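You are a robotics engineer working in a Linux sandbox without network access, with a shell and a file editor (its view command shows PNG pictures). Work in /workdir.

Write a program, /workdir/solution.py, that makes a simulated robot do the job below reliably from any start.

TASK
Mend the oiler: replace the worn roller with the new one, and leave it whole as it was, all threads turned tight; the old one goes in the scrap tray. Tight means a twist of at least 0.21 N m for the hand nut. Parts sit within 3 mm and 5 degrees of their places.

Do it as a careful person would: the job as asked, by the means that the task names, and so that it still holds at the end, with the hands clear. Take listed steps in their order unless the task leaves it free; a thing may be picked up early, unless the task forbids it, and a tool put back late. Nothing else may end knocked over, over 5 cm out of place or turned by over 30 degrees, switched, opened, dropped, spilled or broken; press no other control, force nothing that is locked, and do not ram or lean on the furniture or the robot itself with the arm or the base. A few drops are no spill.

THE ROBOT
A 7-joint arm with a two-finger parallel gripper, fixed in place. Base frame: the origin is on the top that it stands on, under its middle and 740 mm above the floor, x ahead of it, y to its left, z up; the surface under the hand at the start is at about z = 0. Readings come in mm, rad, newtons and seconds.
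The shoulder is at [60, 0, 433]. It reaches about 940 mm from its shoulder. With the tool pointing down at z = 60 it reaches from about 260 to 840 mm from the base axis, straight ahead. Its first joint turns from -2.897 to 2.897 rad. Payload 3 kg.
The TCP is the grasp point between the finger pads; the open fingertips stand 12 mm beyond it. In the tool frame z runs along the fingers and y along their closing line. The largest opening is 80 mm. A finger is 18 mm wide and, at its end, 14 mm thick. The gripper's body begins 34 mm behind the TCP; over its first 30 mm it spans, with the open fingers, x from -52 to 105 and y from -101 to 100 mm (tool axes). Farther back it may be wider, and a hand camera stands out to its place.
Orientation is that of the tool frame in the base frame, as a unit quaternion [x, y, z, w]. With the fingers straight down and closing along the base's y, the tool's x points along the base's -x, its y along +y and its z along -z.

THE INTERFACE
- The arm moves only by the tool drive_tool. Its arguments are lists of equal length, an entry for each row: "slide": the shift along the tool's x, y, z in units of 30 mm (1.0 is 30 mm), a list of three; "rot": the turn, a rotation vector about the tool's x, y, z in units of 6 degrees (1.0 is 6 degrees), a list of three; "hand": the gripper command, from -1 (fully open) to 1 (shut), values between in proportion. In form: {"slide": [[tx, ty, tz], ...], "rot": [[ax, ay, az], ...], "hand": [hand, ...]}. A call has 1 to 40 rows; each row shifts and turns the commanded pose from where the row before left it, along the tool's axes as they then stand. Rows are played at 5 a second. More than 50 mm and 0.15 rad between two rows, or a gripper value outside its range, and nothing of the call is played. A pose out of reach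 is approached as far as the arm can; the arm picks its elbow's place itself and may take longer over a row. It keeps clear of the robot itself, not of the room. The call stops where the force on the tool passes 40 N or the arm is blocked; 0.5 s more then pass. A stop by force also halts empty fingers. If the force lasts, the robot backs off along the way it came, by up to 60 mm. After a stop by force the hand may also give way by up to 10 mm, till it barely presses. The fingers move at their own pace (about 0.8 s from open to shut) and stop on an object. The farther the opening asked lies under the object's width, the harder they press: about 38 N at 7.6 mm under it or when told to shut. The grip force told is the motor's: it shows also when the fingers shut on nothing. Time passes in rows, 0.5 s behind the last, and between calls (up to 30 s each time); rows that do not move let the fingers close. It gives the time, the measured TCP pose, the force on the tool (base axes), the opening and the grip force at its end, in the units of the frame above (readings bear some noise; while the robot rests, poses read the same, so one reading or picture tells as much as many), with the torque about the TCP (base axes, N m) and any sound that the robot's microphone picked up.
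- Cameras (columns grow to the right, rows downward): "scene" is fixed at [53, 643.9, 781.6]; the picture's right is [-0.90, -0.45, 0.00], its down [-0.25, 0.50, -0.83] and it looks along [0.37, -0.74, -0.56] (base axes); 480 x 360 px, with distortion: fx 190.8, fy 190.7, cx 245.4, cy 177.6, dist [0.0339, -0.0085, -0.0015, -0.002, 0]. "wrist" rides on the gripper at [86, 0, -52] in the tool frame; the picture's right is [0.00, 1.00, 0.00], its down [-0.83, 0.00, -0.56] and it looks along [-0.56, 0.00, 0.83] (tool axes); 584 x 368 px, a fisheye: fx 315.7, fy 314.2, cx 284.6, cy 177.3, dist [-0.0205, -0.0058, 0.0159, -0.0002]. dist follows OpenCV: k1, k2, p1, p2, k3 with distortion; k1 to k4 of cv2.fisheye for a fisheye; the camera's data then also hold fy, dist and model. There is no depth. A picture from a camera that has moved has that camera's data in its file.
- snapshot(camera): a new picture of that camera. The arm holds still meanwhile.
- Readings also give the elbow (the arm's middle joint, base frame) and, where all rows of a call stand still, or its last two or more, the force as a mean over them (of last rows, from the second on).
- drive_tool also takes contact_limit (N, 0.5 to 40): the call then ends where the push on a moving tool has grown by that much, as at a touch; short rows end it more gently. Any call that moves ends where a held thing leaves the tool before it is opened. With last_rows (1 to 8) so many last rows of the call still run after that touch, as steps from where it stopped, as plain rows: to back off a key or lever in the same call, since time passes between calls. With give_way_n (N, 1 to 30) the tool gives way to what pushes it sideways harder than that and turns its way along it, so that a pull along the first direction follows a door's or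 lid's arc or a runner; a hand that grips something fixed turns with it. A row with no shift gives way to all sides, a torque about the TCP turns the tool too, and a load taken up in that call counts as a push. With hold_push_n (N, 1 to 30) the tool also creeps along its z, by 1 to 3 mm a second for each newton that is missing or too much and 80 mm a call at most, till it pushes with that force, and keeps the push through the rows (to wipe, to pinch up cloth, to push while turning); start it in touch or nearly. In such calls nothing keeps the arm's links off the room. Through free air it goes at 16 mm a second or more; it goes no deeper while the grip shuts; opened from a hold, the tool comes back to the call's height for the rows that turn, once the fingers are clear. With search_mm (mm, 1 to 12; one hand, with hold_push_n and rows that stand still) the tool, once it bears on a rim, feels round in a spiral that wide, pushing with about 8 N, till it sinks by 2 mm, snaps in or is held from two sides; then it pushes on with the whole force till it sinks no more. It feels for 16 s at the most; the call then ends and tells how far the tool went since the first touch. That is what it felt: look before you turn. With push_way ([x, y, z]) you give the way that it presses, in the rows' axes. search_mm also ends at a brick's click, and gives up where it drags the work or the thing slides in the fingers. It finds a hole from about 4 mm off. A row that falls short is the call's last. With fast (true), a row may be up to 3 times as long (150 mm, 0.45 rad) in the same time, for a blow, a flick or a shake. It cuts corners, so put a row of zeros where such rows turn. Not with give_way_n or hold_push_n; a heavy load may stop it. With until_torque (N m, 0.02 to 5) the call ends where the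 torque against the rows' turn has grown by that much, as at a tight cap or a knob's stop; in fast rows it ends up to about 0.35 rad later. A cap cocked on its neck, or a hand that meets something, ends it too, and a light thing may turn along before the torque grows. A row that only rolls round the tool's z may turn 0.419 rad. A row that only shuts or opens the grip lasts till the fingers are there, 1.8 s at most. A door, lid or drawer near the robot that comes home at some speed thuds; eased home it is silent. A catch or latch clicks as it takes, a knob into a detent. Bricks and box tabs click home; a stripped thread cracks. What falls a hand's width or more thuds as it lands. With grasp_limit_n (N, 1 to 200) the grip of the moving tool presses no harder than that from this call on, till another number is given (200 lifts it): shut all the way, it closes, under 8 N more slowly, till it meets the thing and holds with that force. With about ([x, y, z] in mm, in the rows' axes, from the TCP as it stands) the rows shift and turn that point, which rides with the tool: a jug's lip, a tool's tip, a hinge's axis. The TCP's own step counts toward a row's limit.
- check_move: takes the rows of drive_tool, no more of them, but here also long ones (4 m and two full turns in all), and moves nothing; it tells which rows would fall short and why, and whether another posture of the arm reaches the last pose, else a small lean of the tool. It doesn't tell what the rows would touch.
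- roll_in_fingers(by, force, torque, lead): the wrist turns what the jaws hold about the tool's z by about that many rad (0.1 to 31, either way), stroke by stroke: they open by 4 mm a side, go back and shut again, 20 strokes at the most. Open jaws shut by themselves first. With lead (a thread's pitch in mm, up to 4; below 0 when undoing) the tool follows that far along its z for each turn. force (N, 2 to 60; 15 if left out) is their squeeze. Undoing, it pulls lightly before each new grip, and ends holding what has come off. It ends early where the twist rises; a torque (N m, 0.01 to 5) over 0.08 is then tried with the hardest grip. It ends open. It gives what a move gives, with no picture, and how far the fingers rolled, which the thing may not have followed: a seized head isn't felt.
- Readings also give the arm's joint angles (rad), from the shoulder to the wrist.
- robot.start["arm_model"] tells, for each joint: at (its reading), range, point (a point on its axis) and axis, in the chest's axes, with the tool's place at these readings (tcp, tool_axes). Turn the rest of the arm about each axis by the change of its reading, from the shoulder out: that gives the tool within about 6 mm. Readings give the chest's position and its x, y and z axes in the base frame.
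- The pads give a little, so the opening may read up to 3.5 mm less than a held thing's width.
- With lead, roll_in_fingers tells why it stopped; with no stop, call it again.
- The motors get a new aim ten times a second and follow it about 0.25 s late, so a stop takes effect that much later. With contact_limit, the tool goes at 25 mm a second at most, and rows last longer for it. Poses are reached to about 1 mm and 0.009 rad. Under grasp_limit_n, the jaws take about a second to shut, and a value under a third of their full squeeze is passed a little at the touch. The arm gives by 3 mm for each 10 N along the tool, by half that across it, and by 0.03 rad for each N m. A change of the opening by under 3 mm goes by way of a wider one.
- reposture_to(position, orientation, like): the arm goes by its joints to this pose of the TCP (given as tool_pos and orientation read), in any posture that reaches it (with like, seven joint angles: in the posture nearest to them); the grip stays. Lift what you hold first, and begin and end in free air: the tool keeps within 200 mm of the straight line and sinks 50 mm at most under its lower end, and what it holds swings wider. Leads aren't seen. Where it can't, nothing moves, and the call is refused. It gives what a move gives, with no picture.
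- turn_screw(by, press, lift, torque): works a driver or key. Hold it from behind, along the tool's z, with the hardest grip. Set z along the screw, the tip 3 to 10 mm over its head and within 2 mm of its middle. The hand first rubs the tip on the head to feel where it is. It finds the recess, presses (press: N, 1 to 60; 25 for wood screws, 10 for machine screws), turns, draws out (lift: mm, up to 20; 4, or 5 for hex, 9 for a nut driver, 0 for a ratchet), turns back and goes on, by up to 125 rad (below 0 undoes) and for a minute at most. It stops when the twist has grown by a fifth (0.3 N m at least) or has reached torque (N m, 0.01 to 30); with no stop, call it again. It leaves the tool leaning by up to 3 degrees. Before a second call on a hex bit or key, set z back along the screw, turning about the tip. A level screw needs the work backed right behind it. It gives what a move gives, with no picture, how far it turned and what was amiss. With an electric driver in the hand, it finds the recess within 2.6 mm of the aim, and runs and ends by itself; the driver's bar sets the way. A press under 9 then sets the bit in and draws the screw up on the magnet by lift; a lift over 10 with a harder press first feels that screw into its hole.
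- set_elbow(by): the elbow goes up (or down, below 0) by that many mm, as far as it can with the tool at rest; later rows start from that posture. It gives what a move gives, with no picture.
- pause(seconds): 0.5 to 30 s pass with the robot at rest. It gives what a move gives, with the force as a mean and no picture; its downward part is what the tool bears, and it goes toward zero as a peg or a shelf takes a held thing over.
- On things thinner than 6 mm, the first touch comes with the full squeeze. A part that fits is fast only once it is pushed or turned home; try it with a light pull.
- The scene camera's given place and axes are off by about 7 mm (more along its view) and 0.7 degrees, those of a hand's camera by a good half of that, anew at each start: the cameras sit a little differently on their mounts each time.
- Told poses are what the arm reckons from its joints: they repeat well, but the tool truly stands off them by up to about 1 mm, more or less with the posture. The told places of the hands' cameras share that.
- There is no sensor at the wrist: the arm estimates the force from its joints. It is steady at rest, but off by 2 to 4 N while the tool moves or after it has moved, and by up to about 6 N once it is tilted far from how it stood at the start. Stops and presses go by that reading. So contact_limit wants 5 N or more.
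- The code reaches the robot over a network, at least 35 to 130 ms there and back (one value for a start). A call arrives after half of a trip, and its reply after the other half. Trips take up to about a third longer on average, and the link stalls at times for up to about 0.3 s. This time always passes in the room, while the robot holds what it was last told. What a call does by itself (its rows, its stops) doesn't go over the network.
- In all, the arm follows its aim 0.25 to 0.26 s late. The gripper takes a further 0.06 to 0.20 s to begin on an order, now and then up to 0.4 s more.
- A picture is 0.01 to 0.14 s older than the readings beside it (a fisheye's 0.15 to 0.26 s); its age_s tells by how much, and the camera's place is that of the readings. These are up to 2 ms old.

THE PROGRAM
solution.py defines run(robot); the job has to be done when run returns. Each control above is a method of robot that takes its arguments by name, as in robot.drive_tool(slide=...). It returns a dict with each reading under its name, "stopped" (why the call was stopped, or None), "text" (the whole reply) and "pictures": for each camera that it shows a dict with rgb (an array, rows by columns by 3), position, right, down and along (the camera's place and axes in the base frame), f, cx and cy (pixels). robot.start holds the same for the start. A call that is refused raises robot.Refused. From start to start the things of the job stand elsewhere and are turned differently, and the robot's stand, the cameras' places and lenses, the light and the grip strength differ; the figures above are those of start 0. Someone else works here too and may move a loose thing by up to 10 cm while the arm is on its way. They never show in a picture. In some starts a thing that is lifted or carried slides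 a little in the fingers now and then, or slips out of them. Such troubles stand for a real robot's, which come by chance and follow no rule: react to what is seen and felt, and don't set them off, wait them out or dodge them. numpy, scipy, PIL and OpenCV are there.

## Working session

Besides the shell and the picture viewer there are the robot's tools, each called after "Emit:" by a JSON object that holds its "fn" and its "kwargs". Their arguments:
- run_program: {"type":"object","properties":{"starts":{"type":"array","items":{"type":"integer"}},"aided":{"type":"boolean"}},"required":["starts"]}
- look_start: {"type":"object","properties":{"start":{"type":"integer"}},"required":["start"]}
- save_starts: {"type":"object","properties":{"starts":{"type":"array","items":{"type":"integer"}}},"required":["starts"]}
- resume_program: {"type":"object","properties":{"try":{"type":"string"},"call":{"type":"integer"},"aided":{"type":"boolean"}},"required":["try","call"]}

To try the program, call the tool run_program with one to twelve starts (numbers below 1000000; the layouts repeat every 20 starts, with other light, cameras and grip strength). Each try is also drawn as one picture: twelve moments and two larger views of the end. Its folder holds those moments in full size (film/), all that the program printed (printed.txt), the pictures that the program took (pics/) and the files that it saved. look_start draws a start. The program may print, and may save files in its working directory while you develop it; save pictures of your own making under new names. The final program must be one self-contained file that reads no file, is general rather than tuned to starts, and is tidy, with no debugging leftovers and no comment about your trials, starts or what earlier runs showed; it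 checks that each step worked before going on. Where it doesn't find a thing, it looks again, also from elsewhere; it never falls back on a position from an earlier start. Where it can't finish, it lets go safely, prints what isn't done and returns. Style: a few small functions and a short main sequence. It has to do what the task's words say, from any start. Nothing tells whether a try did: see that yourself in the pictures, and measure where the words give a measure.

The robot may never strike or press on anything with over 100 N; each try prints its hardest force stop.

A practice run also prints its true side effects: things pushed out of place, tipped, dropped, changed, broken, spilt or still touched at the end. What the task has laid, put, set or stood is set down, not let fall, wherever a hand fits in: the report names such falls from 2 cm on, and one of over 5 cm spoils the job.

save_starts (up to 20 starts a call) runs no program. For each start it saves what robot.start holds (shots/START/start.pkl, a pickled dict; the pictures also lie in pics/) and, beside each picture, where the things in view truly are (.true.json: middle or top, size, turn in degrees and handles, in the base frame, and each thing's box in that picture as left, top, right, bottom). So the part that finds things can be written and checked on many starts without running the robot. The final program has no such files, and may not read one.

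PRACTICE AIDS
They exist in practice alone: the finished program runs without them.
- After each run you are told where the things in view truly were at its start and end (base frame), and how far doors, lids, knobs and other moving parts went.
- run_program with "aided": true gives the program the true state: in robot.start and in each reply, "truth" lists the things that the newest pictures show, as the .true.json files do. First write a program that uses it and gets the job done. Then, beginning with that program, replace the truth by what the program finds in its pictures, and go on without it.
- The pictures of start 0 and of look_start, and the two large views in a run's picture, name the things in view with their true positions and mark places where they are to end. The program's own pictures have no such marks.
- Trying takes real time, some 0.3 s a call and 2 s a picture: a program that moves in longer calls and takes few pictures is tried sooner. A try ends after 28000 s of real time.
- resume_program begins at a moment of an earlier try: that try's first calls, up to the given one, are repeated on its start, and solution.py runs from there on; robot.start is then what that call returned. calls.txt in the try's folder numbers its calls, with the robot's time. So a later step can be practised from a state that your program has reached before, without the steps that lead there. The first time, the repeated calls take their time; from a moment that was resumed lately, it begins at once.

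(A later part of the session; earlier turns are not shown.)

```bash
cd /workdir && cat src/d_site.py
```

```text
# ---------------------------------------------------------------- the work place

# patch, level: the size of the coloured patch that gives a thing away, and its height over the origin.
# postures: the ways it can lie on the bench, upright first. turns: those that leave it looking the same.
# grips: the first suits the oiler. play: how the thing may shift and turn between the fingers.
# entry: how high over its seat it first meets the posts or studs.
Kind = namedtuple("Kind", "shape colour patch level postures turns width grips play seat entry")
LEAN = 26
SPARE_GRIPS = [hand_pose(x, lean=lean, roll=roll) @ pose(z=-6 - abs(roll) / 9)
               for roll in (0, 12, -12, 22, -22) for lean in (LEAN, 12, 0, -10) for x in (0, -22, 22, -40, 40)
               if abs(lean * roll) < 400]
FELT = Kind(ROLLER, "cream", (104, 40), 0, [pose(z=21)] + [pose(z=19.7, roll=roll) for roll in (72, 84, -84, -72)],
            (0, 180), 39.7, [hand_pose(-34, 0, 6.5, 0, LEAN)] + SPARE_GRIPS, (4, 0.5, 2, 3, 3, 0.5), pose(z=37), 86)
HAND_NUT = Kind(NUT, "red", (29, 24), 2,
                [pose(z=10.5), pose(z=4.6, roll=180)] + [pose(0, 0, 13.2, yaw, 90) for yaw in range(0, 360, 30)],
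                (0, 45, -45, 90, -90, 135, -135, 180), 27.1, [hand_pose(z=5.5, lean=lean) for lean in (0, -25, 44)],
                (2, 0.5, 0.7, 0.5, 2, 0.01), pose(80, 0, 124.5), 12.5)
KINDS = {
    "first nut": HAND_NUT._replace(seat=pose(-80, 0, 124.5)),
    "second nut": HAND_NUT,
    "oil bar": Kind(BAR, "metal", (184, 47), -26, [pose(z=35), pose(z=44, pitch=6), pose(z=44, pitch=-6)],
                    (0, 180), 29.8,
                    [hand_pose(0, 0, 1, 0, LEAN), hand_pose(z=2)], (2, 0.5, 2, 0.5, 3, 3), pose(z=137), 24),
    "pressure roller": FELT._replace(colour="blue", grips=[hand_pose(-5, 0, 6.5, 0, 8)] + SPARE_GRIPS,
                                     seat=pose(z=79), entry=44),
    "worn roller": FELT._replace(colour="brown"),
    "new roller": FELT,
    "scrap tray": Kind(TRAY, "red", (190, 120), 30, [pose()], (0, 180), *[None] * 5),
}
NUTS = ("first nut", "second nut")
CELL, CELLS = 5, 260
LEVELS = (280, 230, 180, 140, 110, 85, 65, 50, 38, 26, 14, 0)


def facing(T, turns, heading=None):
    """Of a symmetric thing's poses, the one nearest to a heading; by default, one that suits the wrist."""
    heading = bearing(T[:3, 3] - SHOULDER) + 30 if heading is None else heading
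    return max((T @ pose(yaw=turn) for turn in turns), key=lambda T: T[:, 0] @ pose(yaw=heading)[:, 0])


def rest(name):
    """The height of a thing's origin when it stands upright on the bench."""
    return KINDS[name].postures[0][2, 3]


def locate_lying(view, name, guess):
    """Locate a thing that lies on the bench much as guessed."""
    axes = abs(inv(guess) @ footing(guess))[:3, :3]
    flat, propped, tumbled = (4, 4, 0.5, 0.2, 0.2, 2), (4, 4, 2, 3, 2, 3), (4, 4, 0.5, 5, 0.2, 6)
    shift, turn = np.split(np.array(flat if tilt(guess) < 2 else propped if tilt(guess) < 15 else tumbled), 2)
    return locate(view, KINDS[name].shape, guess, np.r_[axes @ shift, axes @ turn])


def find_posture(view, name, ground):
    """Of the ways that a thing can lie at a place, the one that fits the picture best, and its support."""
    fits = [locate_lying(view, name, ground @ posture) for posture in KINDS[name].postures]
    return max(fits, key=lambda fit: fit[1] + 0.03 * (fit is fits[0]))


def widened(heights, margin):
    disc = cv2.getStructuringElement(cv2.MORPH_ELLIPSE, (2 * round(abs(margin) / CELL) + 1,) * 2)
    return (cv2.dilate if margin > 0 else cv2.erode)(heights, disc)


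class Site:
    """What is known of the oiler, the loose things and the room around them."""

    def __init__(self, robot):
        self.arm = Arm(robot)
        self.correction = np.eye(4)
        self.oiler = None
        self.relief, self.votes = np.full((CELLS, CELLS), LEVELS[0], np.float32), np.zeros((CELLS, CELLS))
        self.seated = ["worn roller", "pressure roller", "oil bar", "first nut", "second nut"]
        self.loose, self.slack, self.barred = {}, dict.fromkeys(KINDS, 0), []
        self.held, self.in_hand, self.gauged = None, None, False

    def seat(self, name):
        return self.oiler @ KINDS[name].seat

    def holds(self):
        return self.held is not None and self.arm.gap > 8 and self.arm.reply["finger_force"] > 5

    def assembly(self, without=None):
        return sum((shifted(KINDS[name].shape, KINDS[name].seat[:3, 3]) for name in self.seated if name != without),
                   FRAME)

    def things(self, without=None):
        return [(self.assembly(), self.oiler)] + [(KINDS[name].shape, T) for name, T in self.loose.items()
                                                  if name != without]

    # ---- pictures

    def look(self):
        """Take a picture; if a thing is held, measure how it lies in the hand and blank it out."""
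        picture = self.arm.robot.snapshot(camera="wrist")["pictures"]["wrist"]
        view = View(picture, self.arm.gap, self.arm.tool)
        view.mount(self.correction)
        self.camera_in_tool = inv(view.tool) @ view.camera
        if self.held:
            self.gauge(view)
        return view

    def gauge(self, view):
        """A held thing may have slid, or swung about the line between the fingers."""
        if not self.holds():
            raise Mishap("it slipped out of the fingers")
        kind, fits = KINDS[self.held], []
        for swing, widen in [(0, 1), (0, 3)] + [(swing * side, 2) for swing in (10, 22, 35, 50) for side in SIDES]:
            fits.append(locate(view, kind.shape, view.tool @ pose(pitch=swing) @ self.in_hand,
                               widen * np.array(kind.play)))
            if fits[-1][1] > 0.65:
                break
        place, support = max(fits, key=lambda fit: fit[1] + 0.1 * (fit is fits[0]))
        self.gauged = support > 0.55
        if self.gauged:
            self.in_hand = inv(view.tool) @ place
        view.blind |= view.silhouette(kind.shape, view.tool @ self.in_hand, 4)

    def viewpoint(self, point, heading, lean, distance):
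        """The hand pose from which the camera looks straight at a point."""
        camera = hand_pose(heading=heading, lean=lean) @ self.camera_in_tool
        return hand_pose(*(point - camera[:3, 3] - distance * camera[:3, 2]), heading, lean)

    def look_at(self, point, distance, turns=(0,), leans=(LEAN, 10, -5)):
        """Look from the first free viewpoint; turns count from the direction away from the robot."""
        if not self.held:
            self.arm.unwind()
        for further, lean, turn in product((0, 100, 200), leans, turns):
            goal = self.viewpoint(point, bearing(point - SHOULDER) + turn, lean, distance + further)
            if self.headroom(goal, self.hand_points()) > 15 and self.arm.can_reach(goal):
                self.travel(goal)
                break
        return self.look()

    def spot_oiler(self, view):
        """Two red nuts, as far apart as the studs, with the oiler's outline under them."""
        nuts = [T[:3, 3] for T, length, width, _ in view.patches("red", 127) if 17 < width and length < 42]
        fits = [locate(view, self.assembly(), pose(*(a + b)[:2] / 2, yaw=bearing(a - b)), (5, 5, 5, 0.5, 0.5, 2))
                for a, b in combinations(nuts, 2) if abs(norm(a - b) - 160) < 14]
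        T, support = max(fits, key=lambda fit: fit[1], default=(None, 0))
        return facing(pose(*T[:2, 3], yaw=bearing(T[:, 0])), (0, 180)) if support > 0.45 else None

    def spot(self, name, view):
        """Where the picture shows a loose thing, or None; of several, the nearest to its last place."""
        kind = KINDS[name]
        last = self.loose.get(name, self.oiler)[:2, 3]
        others = [T[:2, 3] for other, T in self.loose.items() if other != name and KINDS[other].shape is kind.shape]
        guesses = [footing(T) for T, *size, bench in view.patches(kind.colour, rest(name) + kind.level)
                   if np.allclose(size, kind.patch, rtol=0.22, atol=(5, 10)) and bench > 0.3
                   and all(norm(T[:2, 3] - other) > 15 for other in others)]
        for guess in sorted(guesses, key=lambda T: norm(T[:2, 3] - last)):
            place, support = find_posture(view, name, facing(guess, kind.turns))
            if support > 0.5:
                return place
        return None

    def search(self, name):
        """Look for a loose thing where it last was, then in widening rounds; then look closely at how it lies."""
        last = self.loose.get(name, self.oiler)[:3, 3] * [1, 1, 0]
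        rounds = [last + radius * pose(yaw=yaw)[:3, 0]
                  for radius, yaws in ((170, 90), (400, 45)) for yaw in range(0, 360, yaws)]
        for point, distance, turn in [(last, 260, 0), (last, 400, -80)] + [(point, 380, 0) for point in rounds]:
            place = self.spot(name, self.look_at(point, distance, (turn, 80)))
            if place is not None:
                self.loose[name] = place
                view = self.look_at(place[:3, 3], 110 + KINDS[name].patch[0], (0, 70, -70, 140), (0, LEAN))
                closer, support = find_posture(view, name, footing(place))
                self.loose[name] = closer if support > 0.6 else place
                return
        raise Mishap(f"the {name} was not found")

    # ---- room

    def cell(self, points):
        index = np.rint((points[..., :2] - self.oiler[:2, 3]) / CELL + CELLS / 2).astype(int).clip(0, CELLS - 1)
        return index[..., 0], index[..., 1]

    def carve(self, views):
        """Map how high unknown things may stand: there is air wherever the bench shows through.

        Bench that most pictures do not show may lie under a roof, and proves nothing.
        """
        ground = self.oiler[:2, 3] + CELL * (np.indices((CELLS, CELLS)).transpose(1, 2, 0) - CELLS / 2)

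        def sight(view, level):
            clear = np.any([view.colours["wood"]] + [view.silhouette(*thing, 5) for thing in self.things()], 0)
            points = np.dstack([ground, np.full((CELLS, CELLS), level)])
            return view.lookup(cv2.medianBlur(np.uint8(clear), 3) > 0, view.pixels(apply(inv(view.camera), points)))

        for free, seen in (sight(view, 0) for view in views):
            self.votes += seen * np.where(free, 2, -3)
        for view, level in product(views, LEVELS):
            eye, height = view.camera[:2, 3], view.camera[2, 3]
            behind = eye + (ground - eye) * height / max(1, height - level)
            free = np.all(sight(view, level), 0) & (self.votes[self.cell(behind)] > 0)
            self.relief[free] = np.minimum(self.relief[free], level)

    def heights(self, margin, without=None):
        """The height of everything on the bench, widened by a margin; one below zero trims the unknown things."""
        known = np.zeros_like(self.relief)
        for shape, place in self.things(without):
            points = apply(place, cloud(shape, 4))
            np.maximum.at(known, self.cell(points), points[:, 2])
        heights = np.maximum(widened(self.relief, margin), widened(known, max(margin, CELL)))
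        return np.where(heights > 0, heights + 3, -10)

    def distance_to(self, cells, points):
        return CELL * cv2.distanceTransform(np.uint8(~cells), cv2.DIST_L2, 3)[self.cell(points)]

    def hand_points(self, gap=None):
        """Points on the hand and on what it holds; a thing held near its end, or not made out, may swing."""
        points = [hand_cloud(self.arm.opening if gap is None else gap, 12), cloud(WRIST, 30)]
        if self.held:
            swings = [0] if self.gauged and norm(self.in_hand[:3, 3]) < 48 else range(-40, 41, 20)
            points += [apply(pose(pitch=swing) @ self.in_hand, cloud(KINDS[self.held].shape, 12)) for swing in swings]
        return np.vstack(points)

    def headroom(self, tools, points, margin=10, without=None):
        """How far the points, riding on each hand pose, stay above what is under them."""
        points = apply(np.array(tools), points)
        return (points[..., 2] - self.heights(margin, without)[self.cell(points)]).min(-1)

    def can_reach(self, goal):
        """Whether the arm gets to a pose with its forearm clear, and has not been stopped on its way there before."""
        return (all(norm(step_between(goal, T)) > 25 for T in self.barred)
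                and self.headroom(wrist(goal), cloud(FOREARM, 20), -40) > -8 and self.arm.can_reach(goal))

    def travel(self, goal):
        """Go up, across over everything in the way, and down to the goal. A held thing is carried low."""
        low, high = sorted([self.arm.aim[2, 3], goal[2, 3]])
        start, above = (within_reach(raised(T, high - T[2, 3])) for T in (self.arm.aim, goal))
        route = [start] + path(start, above, 20)
        lifts = maximum_filter1d(12 - self.headroom(route, self.hand_points(), 15), 5)
        if self.held:
            lifts = np.minimum(np.maximum.accumulate(lifts), np.maximum.accumulate(lifts[::-1])[::-1])
            self.arm.go(*map(raised, route, lifts.clip(low - high)), goal, step=25)
        else:
            self.arm.go(*(raised(T, max(0, *lifts)) for T in (start, above)), goal)


# ---------------------------------------------------------------- the survey

def find_oiler(site):
    """Turn the camera about; failing that, try again from above the bench that was seen."""
    arm = site.arm
    spot = arm.tool[:3, 3]
    for _ in range(3):
        bench = [spot[:2]]
        for turn in (None, 0, 70, -70, -110, 150):
            if turn is not None:
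                arm.go(hand_pose(*spot[:2], 430, bearing(spot - SHOULDER) + turn, 10))
            view = site.look()
            site.oiler = site.spot_oiler(view)
            if site.oiler is not None:
                return
            bench += list(view.on_level(np.argwhere(view.colours["wood"])[::100, ::-1], 0))
        middle = np.median(bench, 0) - SHOULDER[:2]
        spot = SHOULDER + np.r_[middle * np.clip(norm(middle), 400, 550) / norm(middle), 0]
    raise Mishap("the oiler was not found")


def calibrate(site, views):
    """Fit the oiler's place and the camera's true seat on the hand to several pictures."""
    shape, spread = site.assembly(), np.array([3, 3, 6, 0.6, 0.6, 0.6, 10, 10, 0.5, 0.05, 0.05, 3])
    for view in views:
        view.mount(site.correction)
    numbers = align(views, shape, lambda view, x: inv(view.camera @ nudge(x[:6])) @ site.oiler @ nudge(x[6:]),
                    spread, (14, 10, 6, 4, 3, 2, 2))
    site.correction, site.oiler = site.correction @ nudge(numbers[:6]), site.oiler @ nudge(numbers[6:])
    for view in views:
        view.mount(site.correction)
    places = [inv(view.camera) @ site.oiler for view in views]
    if np.median([view.support(T, *outline(shape, T), 2) for view, T in zip(views, places)]) < 0.5:
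        raise Mishap("the oiler's outline does not fit the pictures")


def survey(site):
    """Find the oiler, the new roller and the tray, and map the free room."""
    find_oiler(site)
    top, radial = raised(site.oiler, 110)[:3, 3], bearing(site.oiler[:3, 3] - SHOULDER)
    site.arm.go(raised(site.arm.aim, 20))
    views = []
    for turn, lean, distance in ((-85, 25, 360), (0, 25, 360), (85, 25, 360), (170, 25, 360),
                                 (160, 5, 230), (70, 34, 190), (-10, 0, 220), (-80, 10, 210)):
        goal = site.viewpoint(top, radial + turn, lean, distance)
        if site.arm.can_reach(goal):
            site.arm.go(goal)
            views.append(site.look())
    calibrate(site, views)
    for name, view in product(("new roller", "scrap tray"), views):
        if name not in site.loose and (place := site.spot(name, view)) is not None:
            site.loose[name] = place
    site.carve(views)
    for name in {"new roller", "scrap tray"} - set(site.loose):
        site.search(name)
```

```bash
cd /workdir && cat src/e_job.py; cat dev/debug.py; cat mk.sh
```

```text
# ---------------------------------------------------------------- where things can go

def seat_for(site, name, in_hand):
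    """A part's seat, turned so that the arm reaches it; None if the hand would not fit in."""
    kind = KINDS[name]
    frame = apply(in_hand @ inv(kind.seat), cloud(FRAME[1:], 3))
    if (abs(in_hand[1, 2]) > 0.14 or in_hand[2, 2] > -0.7 or within(PALM + fingers(kind.width + 20), frame)
            or within(CAMERA, apply(inv(CAMERA_SEAT), frame))):
        return None
    seats = (site.seat(name) @ pose(yaw=turn) for turn in kind.turns)
    return next((seat for seat in seats if site.arm.can_reach(seat @ inv(in_hand))), None)


def lowered(name, in_hand):
    """The hand's pose, seen from a place on the bench, that puts a thing there as upright as the bench allows."""
    kind, grip = KINDS[name], inv(in_hand)
    heading, roll, lean = Rotation.from_matrix(grip[:3, :3] * [-1, 1, -1]).as_euler("ZXY", degrees=True)
    pivot, hand = pose(x=grip[0, 3] if kind.shape is ROLLER else 0), hand_cloud(kind.width + 8, 60)
    hand[:, 2] = np.minimum(hand[:, 2], 8)
    for share in np.linspace(1, 0, 100):
        tool = hand_pose(heading=heading, lean=share * lean, roll=share * roll)
        tool = pivot @ pose(*-(tool @ in_hand @ pivot)[:3, 3]) @ tool
        if apply(tool, hand)[:, 2].min() > -rest(name) - 3:
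            break
    return tool


def place_in_tray(site, name, in_hand):
    """A place in the scrap tray that the arm reaches, as near its middle as may be; or None."""
    if abs(in_hand[1, 2]) > 0.3:
        return None
    places = (site.loose["scrap tray"] @ pose(x, y, 4 + rest(name), turn)
              for x, y in [(0, 0), (10, 0), (-10, 0), *product((16, -16), (9, -9))] for turn in (0, 180))
    return next((place for place in places if site.can_reach(place @ lowered(name, in_hand))), None)


def drawbacks(site, name, places, grip, tumbled):
    """How unhandy places are: far from the hand, hard to reach, near an edge, or hemmed in.

    Nuts are kept well out, so that the heavy parts are not carried over them.
    """
    def lack(amount, wanted):
        return np.maximum(0, wanted - amount)

    def away(T):
        return norm(spots - T[:2, 3], axis=1)

    spots, wrists = places[:, :2, 3], (places @ grip @ pose(z=-WRIST_BEHIND))[:, :2, 3]
    cost = away(site.arm.aim) + 3 * lack(100, abs(norm(spots, axis=1) - 520))
    cost += 1.5 * lack(site.distance_to(site.relief == LEVELS[0], spots), 260)
    cost += 6 * lack(site.distance_to(site.heights(5) > 0, spots), 160 if tumbled else 60)
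    cost += 6 * lack(norm(wrists - site.oiler[:2, 3], axis=1), 320 if tumbled else 0)
    cost += 3 * lack(away(site.oiler), 270 if name in NUTS else 0)
    return cost + sum(2 * lack(away(T), 180 if other == "new roller" else 140) for other, T in site.loose.items()
                      if name not in NUTS or other not in NUTS)


def place_on_bench(site, name, in_hand):
    """The handiest free place where the thing can be taken up again; or None."""
    kind, grip, hand = KINDS[name], lowered(name, in_hand), hand_cloud(KINDS[name].width + 20, 25)
    points = np.vstack([cloud(kind.shape, 12) + [0, 0, 2], apply(grip, hand), apply(kind.grips[0], hand)])
    steps = range(-400, 401, 20)
    grid = np.array(list(product(steps, steps, [rest(name)], [0], [0], (0, 90, -90, 180))))
    places = site.oiler @ nudge(grid)
    cost = drawbacks(site, name, places, grip, tilt(grip @ in_hand) > 5 or tilt(grip) < 148) + abs(grid[:, 5]) / 2
    free = (site.headroom(places, points, 20) > 0) & (norm(places[:, :2, 3], axis=1) > 350)
    return next((place for place in places[free][np.argsort(cost[free])[:200]]
                 if site.can_reach(place @ grip) and site.can_reach(place @ kind.grips[0])), None)


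# ---------------------------------------------------------------- taking and putting down

CARRY = 45


def opening_for(name, tool):
    """How wide to open around a thing; a hand that leans sideways has less room over the bench."""
    return KINDS[name].width + 20 - 25 * abs(tool[2, 1])


def grips_with_room(site, name, margin):
    """The thing's pose and the hand's for each grip that has room; for a tumbled thing, the most righting first."""
    kind, place = KINDS[name], site.loose[name]
    options = [(T, raised(footing(T), max(rest(name), T[2, 3])) @ grip)
               for grip, T in product(kind.grips, [place @ pose(yaw=turn) for turn in kind.turns])]
    hand = np.vstack([site.hand_points(kind.width + 20), cloud(fingers(kind.width), 8)])
    room = site.headroom([[goal, withdrawn(goal, 70)] for _, goal in options], hand, margin, without=name).min(1)
    options = [option for option, spare in zip(options, room) if spare > 0]
    if tilt(place) > 15:
        options.sort(key=lambda option: tilt(lowered(name, in_hand := inv(option[1]) @ option[0]) @ in_hand) // 4)
    return options


def choose_grip(site, name, destination, margin):
    """A thing's pose and the hand's on it, if possible such that it can go on to its destination; or None."""
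    kind = KINDS[name]
    site.arm.unwind()
    if name in site.seated:
        places = (site.seat(name) @ pose(yaw=turn) for turn in kind.turns)
        return next(((T, T @ kind.grips[0]) for T in places if site.arm.can_reach(T @ kind.grips[0])), None)
    options = grips_with_room(site, name, margin)
    upright = options[:40] if tilt(site.loose[name]) < 15 else []
    suited = ((T, tool) for T, tool in upright if destination(site, name, inv(tool) @ T) is not None)
    return next((option for option in chain(suited, options) if site.can_reach(option[1])), None)


def find_grip(site, name, destination):
    """Choose a grip. Where there seems to be no room, map the place better, and allow that the map overstates."""
    choice = choose_grip(site, name, destination, 5)
    if choice is None and name in site.loose:
        point = site.loose[name][:3, 3]
        site.carve([site.look_at(point, 400, [turn], (-5, 10, LEAN)) for turn in range(170, -110, -45)])
        site.search(name)
        choice = next(filter(None, (choose_grip(site, name, destination, margin) for margin in (5, -5, -15))), None)
    if choice is None:
        raise Mishap("the hand cannot get at it")
    return choice


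def displacement(site, name, place):
    """Check in a fresh picture that a loose thing still lies there; return the small move that corrects its place."""
    found, support = locate_lying(site.look(), name, place)
    if support < 0.55 or norm(step_between(footing(place), footing(found))) > 14:
        raise Mishap(f"the {name} is not where it was")
    return footing(found) @ inv(footing(place))


def release(site, height):
    arm = site.arm
    arm.grip(opening_for(site.held, arm.aim))
    site.held = None
    if not arm.feel(withdrawn(arm.aim, height), 15):
        raise Mishap("the hand did not come clear")


def lift(site, name, in_hand, height):
    """Shut the fingers on a thing, lift it, and see how it lies in them."""
    arm, start = site.arm, site.arm.aim
    arm.grip(0)
    if not -4 < arm.gap - KINDS[name].width < 2:
        raise Mishap("the fingers did not close on it alone")
    site.held, site.in_hand = name, in_hand
    if not arm.feel(height, 20) and site.holds():
        arm.feel(start, 10)
        release(site, height)
        raise Mishap("it did not come free")
    site.loose.pop(name, None)
    site.seated = [other for other in site.seated if other != name]
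    site.look()


def take(site, name, destination):
    arm, entry = site.arm, KINDS[name].entry
    place, goal = find_grip(site, name, destination)
    hover = entry + 15 if name in site.seated else 70
    site.travel(withdrawn(goal, hover))
    arm.grip(opening_for(name, goal))
    if name in site.loose:
        place, goal = displacement(site, name, place) @ np.array([place, goal])
    arm.go(withdrawn(goal, hover - 5))
    if not arm.feel(goal, 10):
        site.barred.append(goal)
        raise Mishap("the hand met something on its way down")
    lift(site, name, inv(arm.tool) @ place, entry + 6 if name in site.seated else CARRY)


def set_down(site, place):
    """Lower the held thing from above a place until it rests there, and let go."""
    arm, name = site.arm, site.held
    goal = place @ lowered(name, site.in_hand)
    arm.go(raised(goal, arm.aim[2, 3] - goal[2, 3] - 5), step=15)
    arm.feel(raised(goal, -1.5), 8)
    if not site.holds():
        raise Mishap("it slipped out of the fingers")
    if arm.tool[2, 3] > goal[2, 3] + 10:
        site.barred.append(goal)
        raise Mishap("something lies in the way")
    site.loose[name] = place
    release(site, 30)


def park(site):
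    place = place_on_bench(site, site.held, site.in_hand)
    if place is None:
        raise Mishap("there is no free place on the bench")
    site.travel(raised(place @ lowered(site.held, site.in_hand), CARRY))
    site.look()
    set_down(site, place)


def fetch(site, name, destination):
    """Get a thing into the hand in a way that suits its destination, and return that place."""
    for _ in range(7):
        if not site.held:
            take(site, name, destination)
        place = destination(site, name, site.in_hand) if site.gauged else None
        if place is not None:
            return place
        park(site)
        site.search(name)
    raise Mishap("no grip was found that suits")


# ---------------------------------------------------------------- fitting parts

TRIAL_SHIFTS = [(0, 0), (0, 0), (0.9, 0), (-0.9, 0), (0, 0.9), (0, -0.9)]
PITCH, THREAD, TIGHT = 1.25, 7.5, 0.38


def height_over(site, seat):
    """How high the held part still is over its seat, at its highest end."""
    points = cloud(KINDS[site.held].shape, 50)
    return (apply(inv(seat) @ site.arm.tool @ site.in_hand, points) - points)[:, 2].max()


def line_up(site, seat):
    """Bring the held part over its seat, and judge both from the same picture."""
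    site.travel(raised(seat @ inv(site.in_hand), KINDS[site.held].entry + 14))
    oiler, support = locate(site.look(), site.assembly(), site.oiler, (0.7, 0.7, 0.4, 0.05, 0.05, 0.15))
    if not site.gauged or seat_for(site, site.held, site.in_hand) is None:
        raise Mishap("it no longer lies right in the fingers")
    step = step_between(site.oiler, oiler) * [1, 1, 0, 0, 0, 1]
    return site.oiler @ nudge(step) @ inv(site.oiler) @ seat if support > 0.5 and norm(step) < 2.5 else seat


def hang_in(site, rim):
    """Dip one end of a roller into its slot, feel along for the end wall, and lower the other end."""
    arm, corner = site.arm, pose(-69.7, 0, -21)
    rim, grip = rim @ corner, inv(site.in_hand @ corner)
    arm.go(rim @ pose(2.5, 0, 6, pitch=-4.5) @ grip, step=5)
    if arm.feel(-11, 8, step=2):
        arm.feel(rim @ pose(-4, 0, -5, pitch=-4.5) @ grip, 5, step=0.5)
        wall = step_between(rim, arm.tool @ inv(grip))[0]
        if arm.feel(rim @ pose(wall + 0.4, 0, -5) @ grip, 10, step=2):
            arm.feel(-6, 10, step=2)


def slip_on(site, tip):
    """Lower the bar or a nut over the studs; a nut that bears on the tip is felt round till it sinks."""
    arm, is_nut = site.arm, KINDS[site.held].shape is NUT
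    arm.go(raised(tip, 5) @ inv(site.in_hand), step=5)
    arm.feel(-12 if is_nut else -13, 8, step=2)
    if is_nut and height_over(site, tip) > -3:
        arm.play([arm.aim] * 2, hold_push_n=8, search_mm=3.5, push_way=(-arm.tool[2, :3]).tolist())


def enter(site, seat):
    """Start the held part into its slots or over its studs."""
    kind = KINDS[site.held]
    for shift in TRIAL_SHIFTS:
        start = hang_in if kind.shape is ROLLER else slip_on
        start(site, line_up(site, seat) @ pose(*shift, kind.entry))
        in_hand = site.in_hand
        site.look()
        height, site.in_hand = height_over(site, seat), in_hand
        if site.gauged and height < kind.entry - (2.5 if kind.shape is NUT else 3.5):
            return
        if not site.arm.feel(22, 25):
            break
    raise Mishap("it would not go in")


def off_seat(site, name):
    """Look at a part in the oiler from the side; return its shift and turn from its seat, or None if not there."""
    kind, point = KINDS[name], site.seat(name)[:3, 3]
    side = bearing(facing(site.oiler, (90, -90))[:, 0]) - bearing(point - SHOULDER)
    view, others = site.look_at(point, 190, (side, side + 180), (-10, 5, LEAN)), site.assembly(without=name)
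    seat = locate(view, others, site.oiler, (0.7, 0.7, 0.7, 0.05, 0.05, 0.15))[0] @ kind.seat
    spread = (0.4, 0.4, 4, 1, 1, 0.01) if kind.shape is NUT else (1, 1, 4, 1, 1.5, 1)
    found, support = locate(view, kind.shape, seat, spread, shifted(others, -kind.seat[:3, 3]))
    return step_between(seat, found) if support > 0.5 else None


def is_seated(site, name):
    error = off_seat(site, name)
    return error is not None and norm(error[:3]) < 3.5 and norm(error[3:]) < 4


def fit(site, name):
    """Put a roller or the bar in its seat."""
    if name not in site.seated:
        seat = fetch(site, name, seat_for)
        enter(site, seat)
        bottom = (seat @ inv(site.in_hand))[2, 3]
        site.arm.feel(bottom - 2 - site.arm.aim[2, 3], 10)
        if site.arm.tool[2, 3] > bottom + 6 or not site.holds():
            raise Mishap("it stuck on the way down")
        site.seated.append(name)
        release(site, KINDS[name].entry + 10)
    if not is_seated(site, name):
        take(site, name, seat_for)
        raise Mishap("it did not sit right")


# ---------------------------------------------------------------- the nuts

def straddle(site, name):
    """Put the open fingers round a nut on its stud, with the wrist in the middle of its range."""
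    arm, kind = site.arm, KINDS[name]
    centre = raised(site.seat(name), site.slack[name])[:3, 3]
    goal = pose(*centre, bearing(centre - SHOULDER) + 45) @ kind.grips[0]
    arm.unwind()
    site.travel(raised(goal, 30))
    arm.grip(kind.width + 12)
    arm.go(raised(goal, 22))
    if not arm.feel(goal, 10):
        raise Mishap("the hand met something on its way down")


def stroke(site, name, way, squeeze):
    """Wind the wrist back with open fingers, grip a nut and turn it: on if way is 1, off if it is -1."""
    arm, width = site.arm, KINDS[name].width
    arm.grip(width + 12)
    arm.spin(arm.roll_left(-way))
    arm.grip(width - squeeze)
    if abs(arm.gap - width) > 4:
        raise Mishap("the fingers did not close on it")
    angle = min(arm.roll_left(way), (site.slack[name] - 0.3) * 360 / PITCH) if way > 0 else arm.roll_left(way)
    arm.spin(angle, PITCH if way > 0 or site.slack[name] < THREAD else 0)
    site.slack[name] = min(site.slack[name] - angle * PITCH / 360, THREAD + 0.5)


def unscrew(site, name):
    arm = site.arm
    straddle(site, name)
    for _ in range(16):
        stroke(site, name, -1, 20)
        if site.slack[name] > THREAD + 0.1:
            start = arm.aim
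            if arm.feel(4, 8, step=1):
                return lift(site, name, inv(KINDS[name].grips[0]), 18)
            arm.go(start)
    raise Mishap("it did not come off its stud")


def stand_off(arm):
    """Let go of a nut, rise, and wind the wrist back to the middle of its range."""
    arm.grip(HAND_NUT.width + 12)
    arm.feel(30, 15)
    arm.spin(-45 - np.degrees(arm.reply["joint angles"][6]))


def tighten(site, name):
    """Roll a nut on until the wrist feels it come tight, then nip it up with the hardest grip.

    Only a rise of the twist can be felt, so a nut that showed none is eased off before the next try.
    """
    arm, site.slack[name] = site.arm, 0.5
    for _ in range(6):
        straddle(site, name)
        arm.note(arm.robot.roll_in_fingers(by=8, force=25, lead=PITCH, torque=TIGHT))
        arm.aim, is_tight = arm.tool, "rose to the torque" in (arm.reply["stopped"] or "")
        stand_off(arm)
        straddle(site, name)
        arm.grip(0)
        arm.spin(50 if is_tight else -70)
        stand_off(arm)
        if is_tight:
            return
    raise Mishap("it did not come tight")


def screw_on(site, name):
    if name not in site.seated:
        enter(site, fetch(site, name, seat_for))
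        site.seated.append(name)
        site.slack[name] = THREAD
        release(site, 20)
    straddle(site, name)
    while site.slack[name] > 0.5:
        stroke(site, name, 1, 4)
    stand_off(site.arm)
    tighten(site, name)
    if not is_seated(site, name):
        raise Mishap("it did not run down its stud")


# ---------------------------------------------------------------- the job

def lay_aside(site, name):
    if name in site.seated:
        unscrew(site, name) if KINDS[name].shape is NUT else take(site, name, place_on_bench)
    if site.held:
        park(site)


def scrap(site, name):
    if name in site.loose and within([box(190, 120, (0, 40))], apply(inv(site.loose["scrap tray"]) @ site.loose[name],
                                                                    np.zeros((1, 3)))):
        return
    place = fetch(site, name, place_in_tray)
    site.travel(raised(place @ lowered(name, site.in_hand), CARRY))
    move = displacement(site, "scrap tray", site.loose["scrap tray"])
    site.loose["scrap tray"] = move @ site.loose["scrap tray"]
    set_down(site, move @ place)


def get_clear(site):
    arm = site.arm
    if not site.holds():
        arm.grip(arm.gap + 15)
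    arm.feel(max(10, 175 - arm.tool[2, 3]), 25)


def recover(site, name):
    """Get clear, and find out afresh where things are."""
    if site.held and not site.holds():
        site.held, site.loose[name] = None, raised(footing(site.arm.tool @ site.in_hand), rest(name))
    get_clear(site)
    if name == "worn roller":
        site.search("scrap tray")
    if site.held:
        return
    by_oiler = name not in site.loose or norm((site.loose[name] - site.seat(name))[:2, 3]) < 25
    error = off_seat(site, name) if by_oiler else None
    site.seated = [other for other in site.seated if other != name]
    if error is not None:
        site.loose.pop(name, None)
        site.seated.append(name)
        site.slack[name] = np.clip(error[2] - 1, 0, THREAD)
    else:
        site.search(name)


def persist(site, step, name):
    for attempt in range(8):
        try:
            if attempt:
                recover(site, name)
            return step(site, name)
        except Mishap as trouble:
            print(f"The {name}: {trouble}.")
    raise Mishap(f"the {name} could not be dealt with")


def give_up(site):
    """Put down what the hand holds, and leave the hand up in the air."""
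    with suppress(Mishap):
        if site.holds():
            park(site)
    if site.holds():
        site.arm.feel(15 - site.arm.aim[2, 3], 8)
    site.held = None
    get_clear(site)


JOB = [(lay_aside, "first nut"), (lay_aside, "second nut"), (lay_aside, "oil bar"), (lay_aside, "pressure roller"),
       (scrap, "worn roller"), (fit, "new roller"), (fit, "pressure roller"), (fit, "oil bar"),
       (screw_on, "second nut"), (screw_on, "first nut")]


def run(robot):
    site, to_do = Site(robot), list(JOB)
    try:
        survey(site)
        while to_do:
            persist(site, *to_do[0])
            to_do.pop(0)
        print("The oiler is mended.")
    except Mishap as trouble:
        give_up(site)
        print(f"Stopped: {trouble}. Not done:", ", ".join(f"{step.__name__} {name}" for step, name in to_do))


# ======== practice wrapper
import pickle as _pk, time as _tm, builtins as _bi, traceback as _tb
np.set_printoptions(suppress=True,precision=2,linewidth=250)
_S={'n':0,'t0':_tm.time(),'truth':None,'calls':0,'log':open('log.txt','w')}
def _l(*a): _bi.print(*a,file=_S['log']); _S['log'].flush()
def print(*a): _bi.print(*a); _l('PRINT',*a)
class _Spy:
    def __init__(s,r): s._r=r; s.start=r.start; s.Refused=r.Refused; s.last=r.start
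    def __getattr__(s,k):
        f=getattr(s._r,k)
        def g(**kw):
            r=f(**kw); _S['calls']+=1
            if k=='snapshot':
                _S['truth']=r.get('truth'); p=dict(r['pictures'][kw['camera']]); p['truth']=r.get('truth'); p['gap']=s.last['finger_gap']
                p['T']=pose(*s.last['tool_pos']); p['T'][:3,:3]=Rotation.from_quat(s.last['orientation']).as_matrix()
                st=_S.get('site')
                if st: p['state']={a:getattr(st,a,None) for a in('correction','oiler','seated','loose','held','in_hand','slack')}
                p['rgb']=cv2.imencode('.webp',p['rgb'],[cv2.IMWRITE_WEBP_QUALITY,101])[1]
                _pk.dump(p,open(f"v{_S['n']:03d}.pkl",'wb')); _l(f"       PIC {_S['n']}"); _S['n']+=1
            elif k=='check_move':
                if 'would fall short' in r['text']: _l('       check:',r['text'][:110])
            else:
                s.last=r; o={a:b for a,b in kw.items() if a not in('slide','rot','hand')}
                _l(f"{r['clock']:6.1f} #{_S['calls']} {k[:5]} n{len(kw.get('hand',[]))}",*o.values(),r['tool_pos'],'F',r['wrist_force'],'Tz',r['torque'][2],'gap',r['finger_gap'],r['finger_force'],(r['stopped'] or '')[:90],('OUT' if 'out of reach' in r['text'] else ''),'q37',r['joint angles'][2],r['joint angles'][6],np.round(r['joint angles'],1) if k!='drive_tool' or len(kw['hand'])>12 else '',[l[:150] for l in r['text'].split('\n') if 'sound' in l or 'heard' in l or 'rolled' in l or 'first touch' in l] or '')
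            return r
        return g
def _p(T): return None if T is None else np.r_[T[:3,3],Rotation.from_matrix(T[:3,:3]).as_euler('ZYX',degrees=True)]
def _truth(name):
    name={'first nut':'hand nut','second nut':'hand nut'}.get(name,name)
    return [(t.get('centre'),t.get('yaw'),t.get('tilt')) for t in _S['truth'] or [] if t['name']==name]
_locate=locate
def locate(view,shape,guess,spread,*a):
    T,q=_locate(view,shape,guess,spread,*a); nm={id(ROLLER):'ROLLER',id(BAR):'BAR',id(NUT):'NUT',id(TRAY):'TRAY'}.get(id(shape),'oiler')
    _S.setdefault('fits',[]).append((_S['n']-1,nm,guess,T,q,spread)); _pk.dump(_S['fits'],open('fits.pkl','wb'))
    if not _S.get('quiet'): _l('       locate',nm,_p(T),'moved',step_between(guess,T),'q',round(q,2))
    return T,q
_init=Site.__init__
def _i(s,r): _init(s,r); _S['site']=s
Site.__init__=_i
_gauge=Site.gauge
def _g(site,view):
    _gauge(site,view); _l('       INHAND',site.held,step_between(inv(KINDS[site.held].grips[0]),site.in_hand),'oil',_p(inv(site.oiler)@site.arm.tool@site.in_hand),'truth',_truth(site.held) or '')
Site.gauge=_g
def _wrap(fn):
    f=globals().get(fn)
    if f is None: return
    def g(site,*a,**k):
        _l('==',fn,[x for x in a if isinstance(x,str)],f"real {_tm.time()-_S['t0']:.0f}")
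        try: r=f(site,*a,**k)
        except Mishap as e: _l('!! MISHAP in',fn,':',e); raise
        if fn=='calibrate': _l('   FIX',step_between(np.eye(4),site.correction),'OILER',_p(site.oiler))
        if fn=='survey': _l('   LOOSE',{n:_p(T) for n,T in site.loose.items()}); _pk.dump((site.relief,site.oiler[:2,3]-CELL*CELLS/2,site.heights(5)),open('relief.pkl','wb'))
        if fn in('is_seated','off_seat'): _l('   SEATED',r)
        return r
    g.__name__=fn; globals()[fn]=g
for _f in 'find_oiler calibrate survey take park enter line_up hang_in slip_on unscrew is_seated off_seat tighten straddle recover persist'.split(): _wrap(_f)
_ho=height_over
def height_over(site,seat):
    h=_ho(site,seat); _l('   HEIGHT',round(h,1),'part',_p(inv(seat)@site.arm.tool@site.in_hand)); return h
_ti=tighten
def tighten(site,name):
    _ti(site,name)
    if not VERIFY: return
    arm=site.arm
    def yaw():
        site.look(); s=site.seat(name)[:2,3]
        return [(t[0][2],t[1]) for t in _truth(name) if norm(t[0][:2]-s)<10]
    y0=yaw(); straddle(site,name); arm.grip(0); arm.play([arm.aim]*3); t0=arm.reply['torque'][2]
    arm.spin(60); arm.play([arm.aim]*3); t1=arm.reply['torque'][2]; arm.grip(40); arm.play([arm.aim]*3); t2=arm.reply['torque'][2]; arm.feel(30,15)
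    _l('   VERIFY',y0,yaw(),t0,t1,t2)
_fp=find_posture
def find_posture(view,name,ground):
    _S['quiet']=1; T,q=_fp(view,name,ground); _S['quiet']=0
    _l('   POSTURE',name,_p(T),round(q,2),'truth',_truth(name)); return T,q
VERIFY=True
_run=run
def run(robot):
    try: _run(_Spy(robot))
    except Exception: _l(_tb.format_exc()); raise
    _bi.print('END real',round(_tm.time()-_S['t0']),'cpu',round(_tm.process_time()))
#!/bin/sh
cd /workdir; cat src/*.py $1 > solution.py; python3 -m pyflakes solution.py 2>/dev/null; python3 -c "import ast;ast.parse(open('solution.py').read())"; wc -l solution.py
```

```bash
cd /workdir/dev && cat ed.py t15.py t22.py t23.py t19.py t21.py; ls /workdir/runs | tail -60; ls /workdir/shots | tr '\n' ' '; nproc
```

```text
def sub(f,a,b):
    f='/workdir/src/'+{'a':'a_base','b':'b_view','c':'c_arm','d':'d_site','e':'e_job'}[f]+'.py' if len(f)==1 else f
    s=open(f).read(); assert s.count(a)==1,(f,a,s.count(a)); open(f,'w').write(s.replace(a,b))
def between(f,a,b,new):
    f='/workdir/src/'+{'a':'a_base','b':'b_view','c':'c_arm','d':'d_site','e':'e_job'}[f]+'.py' if len(f)==1 else f
    s=open(f).read(); assert s.count(a)==1,(f,a,s.count(a)); i=s.index(a); j=s.index(b,i+1) if b else len(s); open(f,'w').write(s[:i]+new+s[j:])
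from rel2 import *
def P(T): return np.r_[T[:3,3],Rotation.from_matrix(T[:3,:3]).as_euler('ZYX',degrees=True)]
def H(T): return np.r_[T[:3,3],Rotation.from_matrix(T[:3,:3]*[-1,1,-1]).as_euler("ZXY",degrees=True)]
class A:
    opening=80
    def can_reach(s,g): return -205<polar(g)[0][3]<115 and FOLDED+3<stretch(g)<STRETCHED-3
def mk(run):
    site,vs=survey_views(run); site.carve(vs); site.held=None; site.arm=A(); return site
if __name__=='__main__':
  for run in ('016_start7','016_start18','016_start12'):
    site=mk(run)
    print('--- tumbles',run)
    for name,post in (('first nut',KINDS['first nut'].postures[1]),('first nut',KINDS['first nut'].postures[3]),('pressure roller',pose(z=19.7,roll=-89))):
        site.seated=[n for n in site.seated if n!=name]
        T=site.oiler@pose(80,-130,0,40)@post
        for i in range(7):
            site.loose[name]=T; t=time.time()
            c=choose_grip(site,name,seat_for,5)
            if c is None: print('none'); break
            site.loose.pop(name)
            ih=inv(c[1])@c[0]; low=lowered(name,ih); pl=place_on_bench(site,name,ih); T2=pl@low@ih
            print(name,'at',P(inv(site.oiler)@T)[:2],'tilt',round(tilt(T)),'grip',H(inv(footing(T))@c[1])[3:],'seat',seat_for(site,name,ih) is not None,'low',H(low)[3:],'-> tilt',round(tilt(T2)),round(time.time()-t,1))
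            if tilt(T)<15: break
            tl=tilt(T2)
            if name=='first nut': T=footing(T2)@(KINDS[name].postures[0] if tl<40 else KINDS[name].postures[1] if tl>115 else pose(z=13.2)@pose(yaw=bearing(inv(footing(T2))[:3,:3]@T2[:3,2]))@pose(pitch=90))
            else: T=footing(T2)@(KINDS[name].postures[0] if tl<30 else pose(z=19.7,roll=69))
        site.loose.pop(name,None)
  for run in ('016_start17','016_start0','016_start18','016_start2','016_start6','016_start10','016_start11','016_start12','016_start15','016_start16','016_start19'):
    site=mk(run); site.seated=[]; t=time.time(); o=grips_with_room(site,'new roller',5); c=choose_grip(site,'new roller',seat_for,5)
    print(run,P(inv(site.oiler)@site.loose['new roller']),len(o),None if c is None else (H(inv(c[0])@c[1]),seat_for(site,'new roller',inv(c[1])@c[0]) is not None),round(time.time()-t,1))
from t15 import *
site,vs=survey_views(sys.argv[1]); ims=[]
for v in vs[:int(sys.argv[2]) if len(sys.argv)>2 else 6]:
    im=v.lens['rgb'][...,::-1].copy(); m=im.copy(); m[~v.colours['wood']]=(255,0,255); ims+= [im,m]
cv2.imwrite('/workdir/pics/a.png',cv2.resize(stack(ims,4),None,fx=.8,fy=.8,interpolation=cv2.INTER_AREA))
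from fits import *
def chroma(rgb):
    s=cv2.GaussianBlur(cv2.GaussianBlur(rgb.astype(np.float32),(0,0),.9),(0,0),.8); r,g,b=np.log(s+4).transpose(2,0,1); return r-g,g-b,g
def mode(w,y):
    h,we,ye=np.histogram2d(w.ravel(),y.ravel(),bins=(50,55),range=((-.05,.45),(.15,.7))); h=cv2.GaussianBlur(h,(0,0),1.5)
    i,j=np.unravel_index(h.argmax(),h.shape); return we[i]+.005,ye[j]+.005
if __name__=='__main__':
  for d in sorted(glob.glob('/workdir/runs/02[13]_*')+glob.glob('/workdir/runs/016_*')):
    M=[]
    for f in sorted(glob.glob(d+'/v*.pkl'))[:60]:
        w,y,l=chroma(L(f)['rgb'][::1,::1]); M.append(mode(w[::2,::2],y[::2,::2]))
    M=np.array(M); m=np.median(M,0); out=np.where(abs(M-m).max(1)>.05)[0]
    print(d[14:],m,'sd',np.delete(M,out,0).std(0),'out',[(int(i),*(M[i]-m).round(2).tolist()) for i in out[:6]])
from t15 import *
done=set()
for run in sorted(glob.glob('/workdir/runs/01[56]_*'))[::-1]:
    run=run.split('/')[-1]
    if run[4:] in done: continue
    done.add(run[4:]); site=mk(run); row=[]; t=time.time()
    for name in ('first nut','second nut','oil bar','pressure roller'):
        site.seated.remove(name); pl=place_on_bench(site,name,inv(KINDS[name].grips[0]))
        site.loose[name]=pl; row.append(P(inv(site.oiler)@pl)[[0,1,3]].round().astype(int).tolist())
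    site.seated=[]; ih=inv(FELT.grips[0]); name='worn roller'; pl=place_in_tray(site,name,ih); re=''
    if pl is None:
        site.loose[name]=place_on_bench(site,name,ih); c=choose_grip(site,name,place_in_tray,5); ih=inv(c[1])@c[0]; pl=place_in_tray(site,name,ih); re=H(inv(ih)).round()[[0,5]]; site.loose.pop(name)
    hr=None if pl is None else round(site.headroom(wrist(pl@lowered(name,ih)),cloud(FOREARM,20),-40))
    if run in('016_start0','016_start17'): site.carve([getview(run,n) for n in range(19,26)])
    o=grips_with_room(site,'new roller',5); back=[]
    for name in ('new roller','pressure roller','oil bar','second nut','first nut'):
        c=choose_grip(site,name,seat_for,5); back.append(None if c is None else int(seat_for(site,name,inv(c[1])@c[0]) is not None)); site.loose.pop(name); site.seated.append(name)
    print(run,row,'tray',re,None if pl is None else P(inv(site.loose['scrap tray'])@pl)[[0,1,3]].round(),hr,'grips',len(o),back)
from t15 import *
from multiprocessing import Pool
runs={}
for run in sorted(glob.glob('/workdir/runs/01[56]_*')+glob.glob('/workdir/runs/021_*')):
    run=run.split('/')[-1]; runs[int(run[9:])%20]=run
def one(k):
    run=runs[k]; site=mk(run); row=[]; t=time.time()
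    for name in ('first nut','second nut','oil bar','pressure roller'):
        site.arm.aim=site.seat(name); site.seated.remove(name); pl=place_on_bench(site,name,inv(KINDS[name].grips[0]))
        site.loose[name]=pl; row.append(P(inv(site.oiler)@pl)[[0,1,3]].round().astype(int).tolist())
    im=show(site,'x',site.heights(0)); org=site.oiler[:2,3]-CELL*CELLS/2
    def px(p): return int((p[0]-org[0])/CELL*2),int(CELLS*2-(p[1]-org[1])/CELL*2)
    for n,T in site.loose.items():
        if 'nut' in n: cv2.circle(im,px(T[:2,3]),6,(0,0,255),-1)
        else: cv2.line(im,px(site.oiler[:2,3]),px(T[:2,3]),(255,255,255) if n in('new roller','scrap tray') else (0,255,0),1)
    site.seated=[]; site.arm.aim=site.loose.pop('new roller'); pl=place_on_bench(site,'new roller',inv(FELT.grips[0]))
    if pl is not None: cv2.line(im,px((pl@pose(-70))[:2,3]),px((pl@pose(70))[:2,3]),(0,255,255),3)
    cv2.circle(im,px((0,0)),140,(255,0,255),1); cv2.circle(im,px((0,0)),280,(255,0,255),1)
    im=im[70:-70,70:-70].copy(); cv2.putText(im,str(k),(5,20),0,.7,(255,255,255),2)
    print(k,row,round(time.time()-t,1)); return im
if __name__=='__main__':
    cv2.setNumThreads(0)
    with Pool(4) as p: ims=p.map(one,sorted(runs))
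    cv2.imwrite('/workdir/pics/a.png',stack(ims,5))
014_start19
014_start3
014_start4
014_start5
014_start7
014_start8
014_start9
015_start0
015_start1
015_start11
015_start13
015_start14
015_start19
015_start3
015_start4
015_start5
015_start7
015_start8
015_start9
016_start0
016_start10
016_start11
016_start12
016_start15
016_start16
016_start17
016_start18
016_start19
016_start2
016_start6
016_start7
017_start0
018_start7
019_start7
020_start7
021_start20
021_start21
021_start23
021_start24
021_start25
021_start27
021_start28
021_start29
021_start30
021_start33
021_start37
021_start38
022_start27
023_start42
023_start45
023_start46
023_start47
023_start48
023_start49
023_start51
023_start52
023_start54
023_start55
023_start56
023_start57
0 1 10 100 101 102 103 104 105 106 107 108 109 11 110 111 112 113 114 115 116 117 118 119 12 13 14 15 16 17 18 19 2 3 4 5 6 7 8 9 2
```

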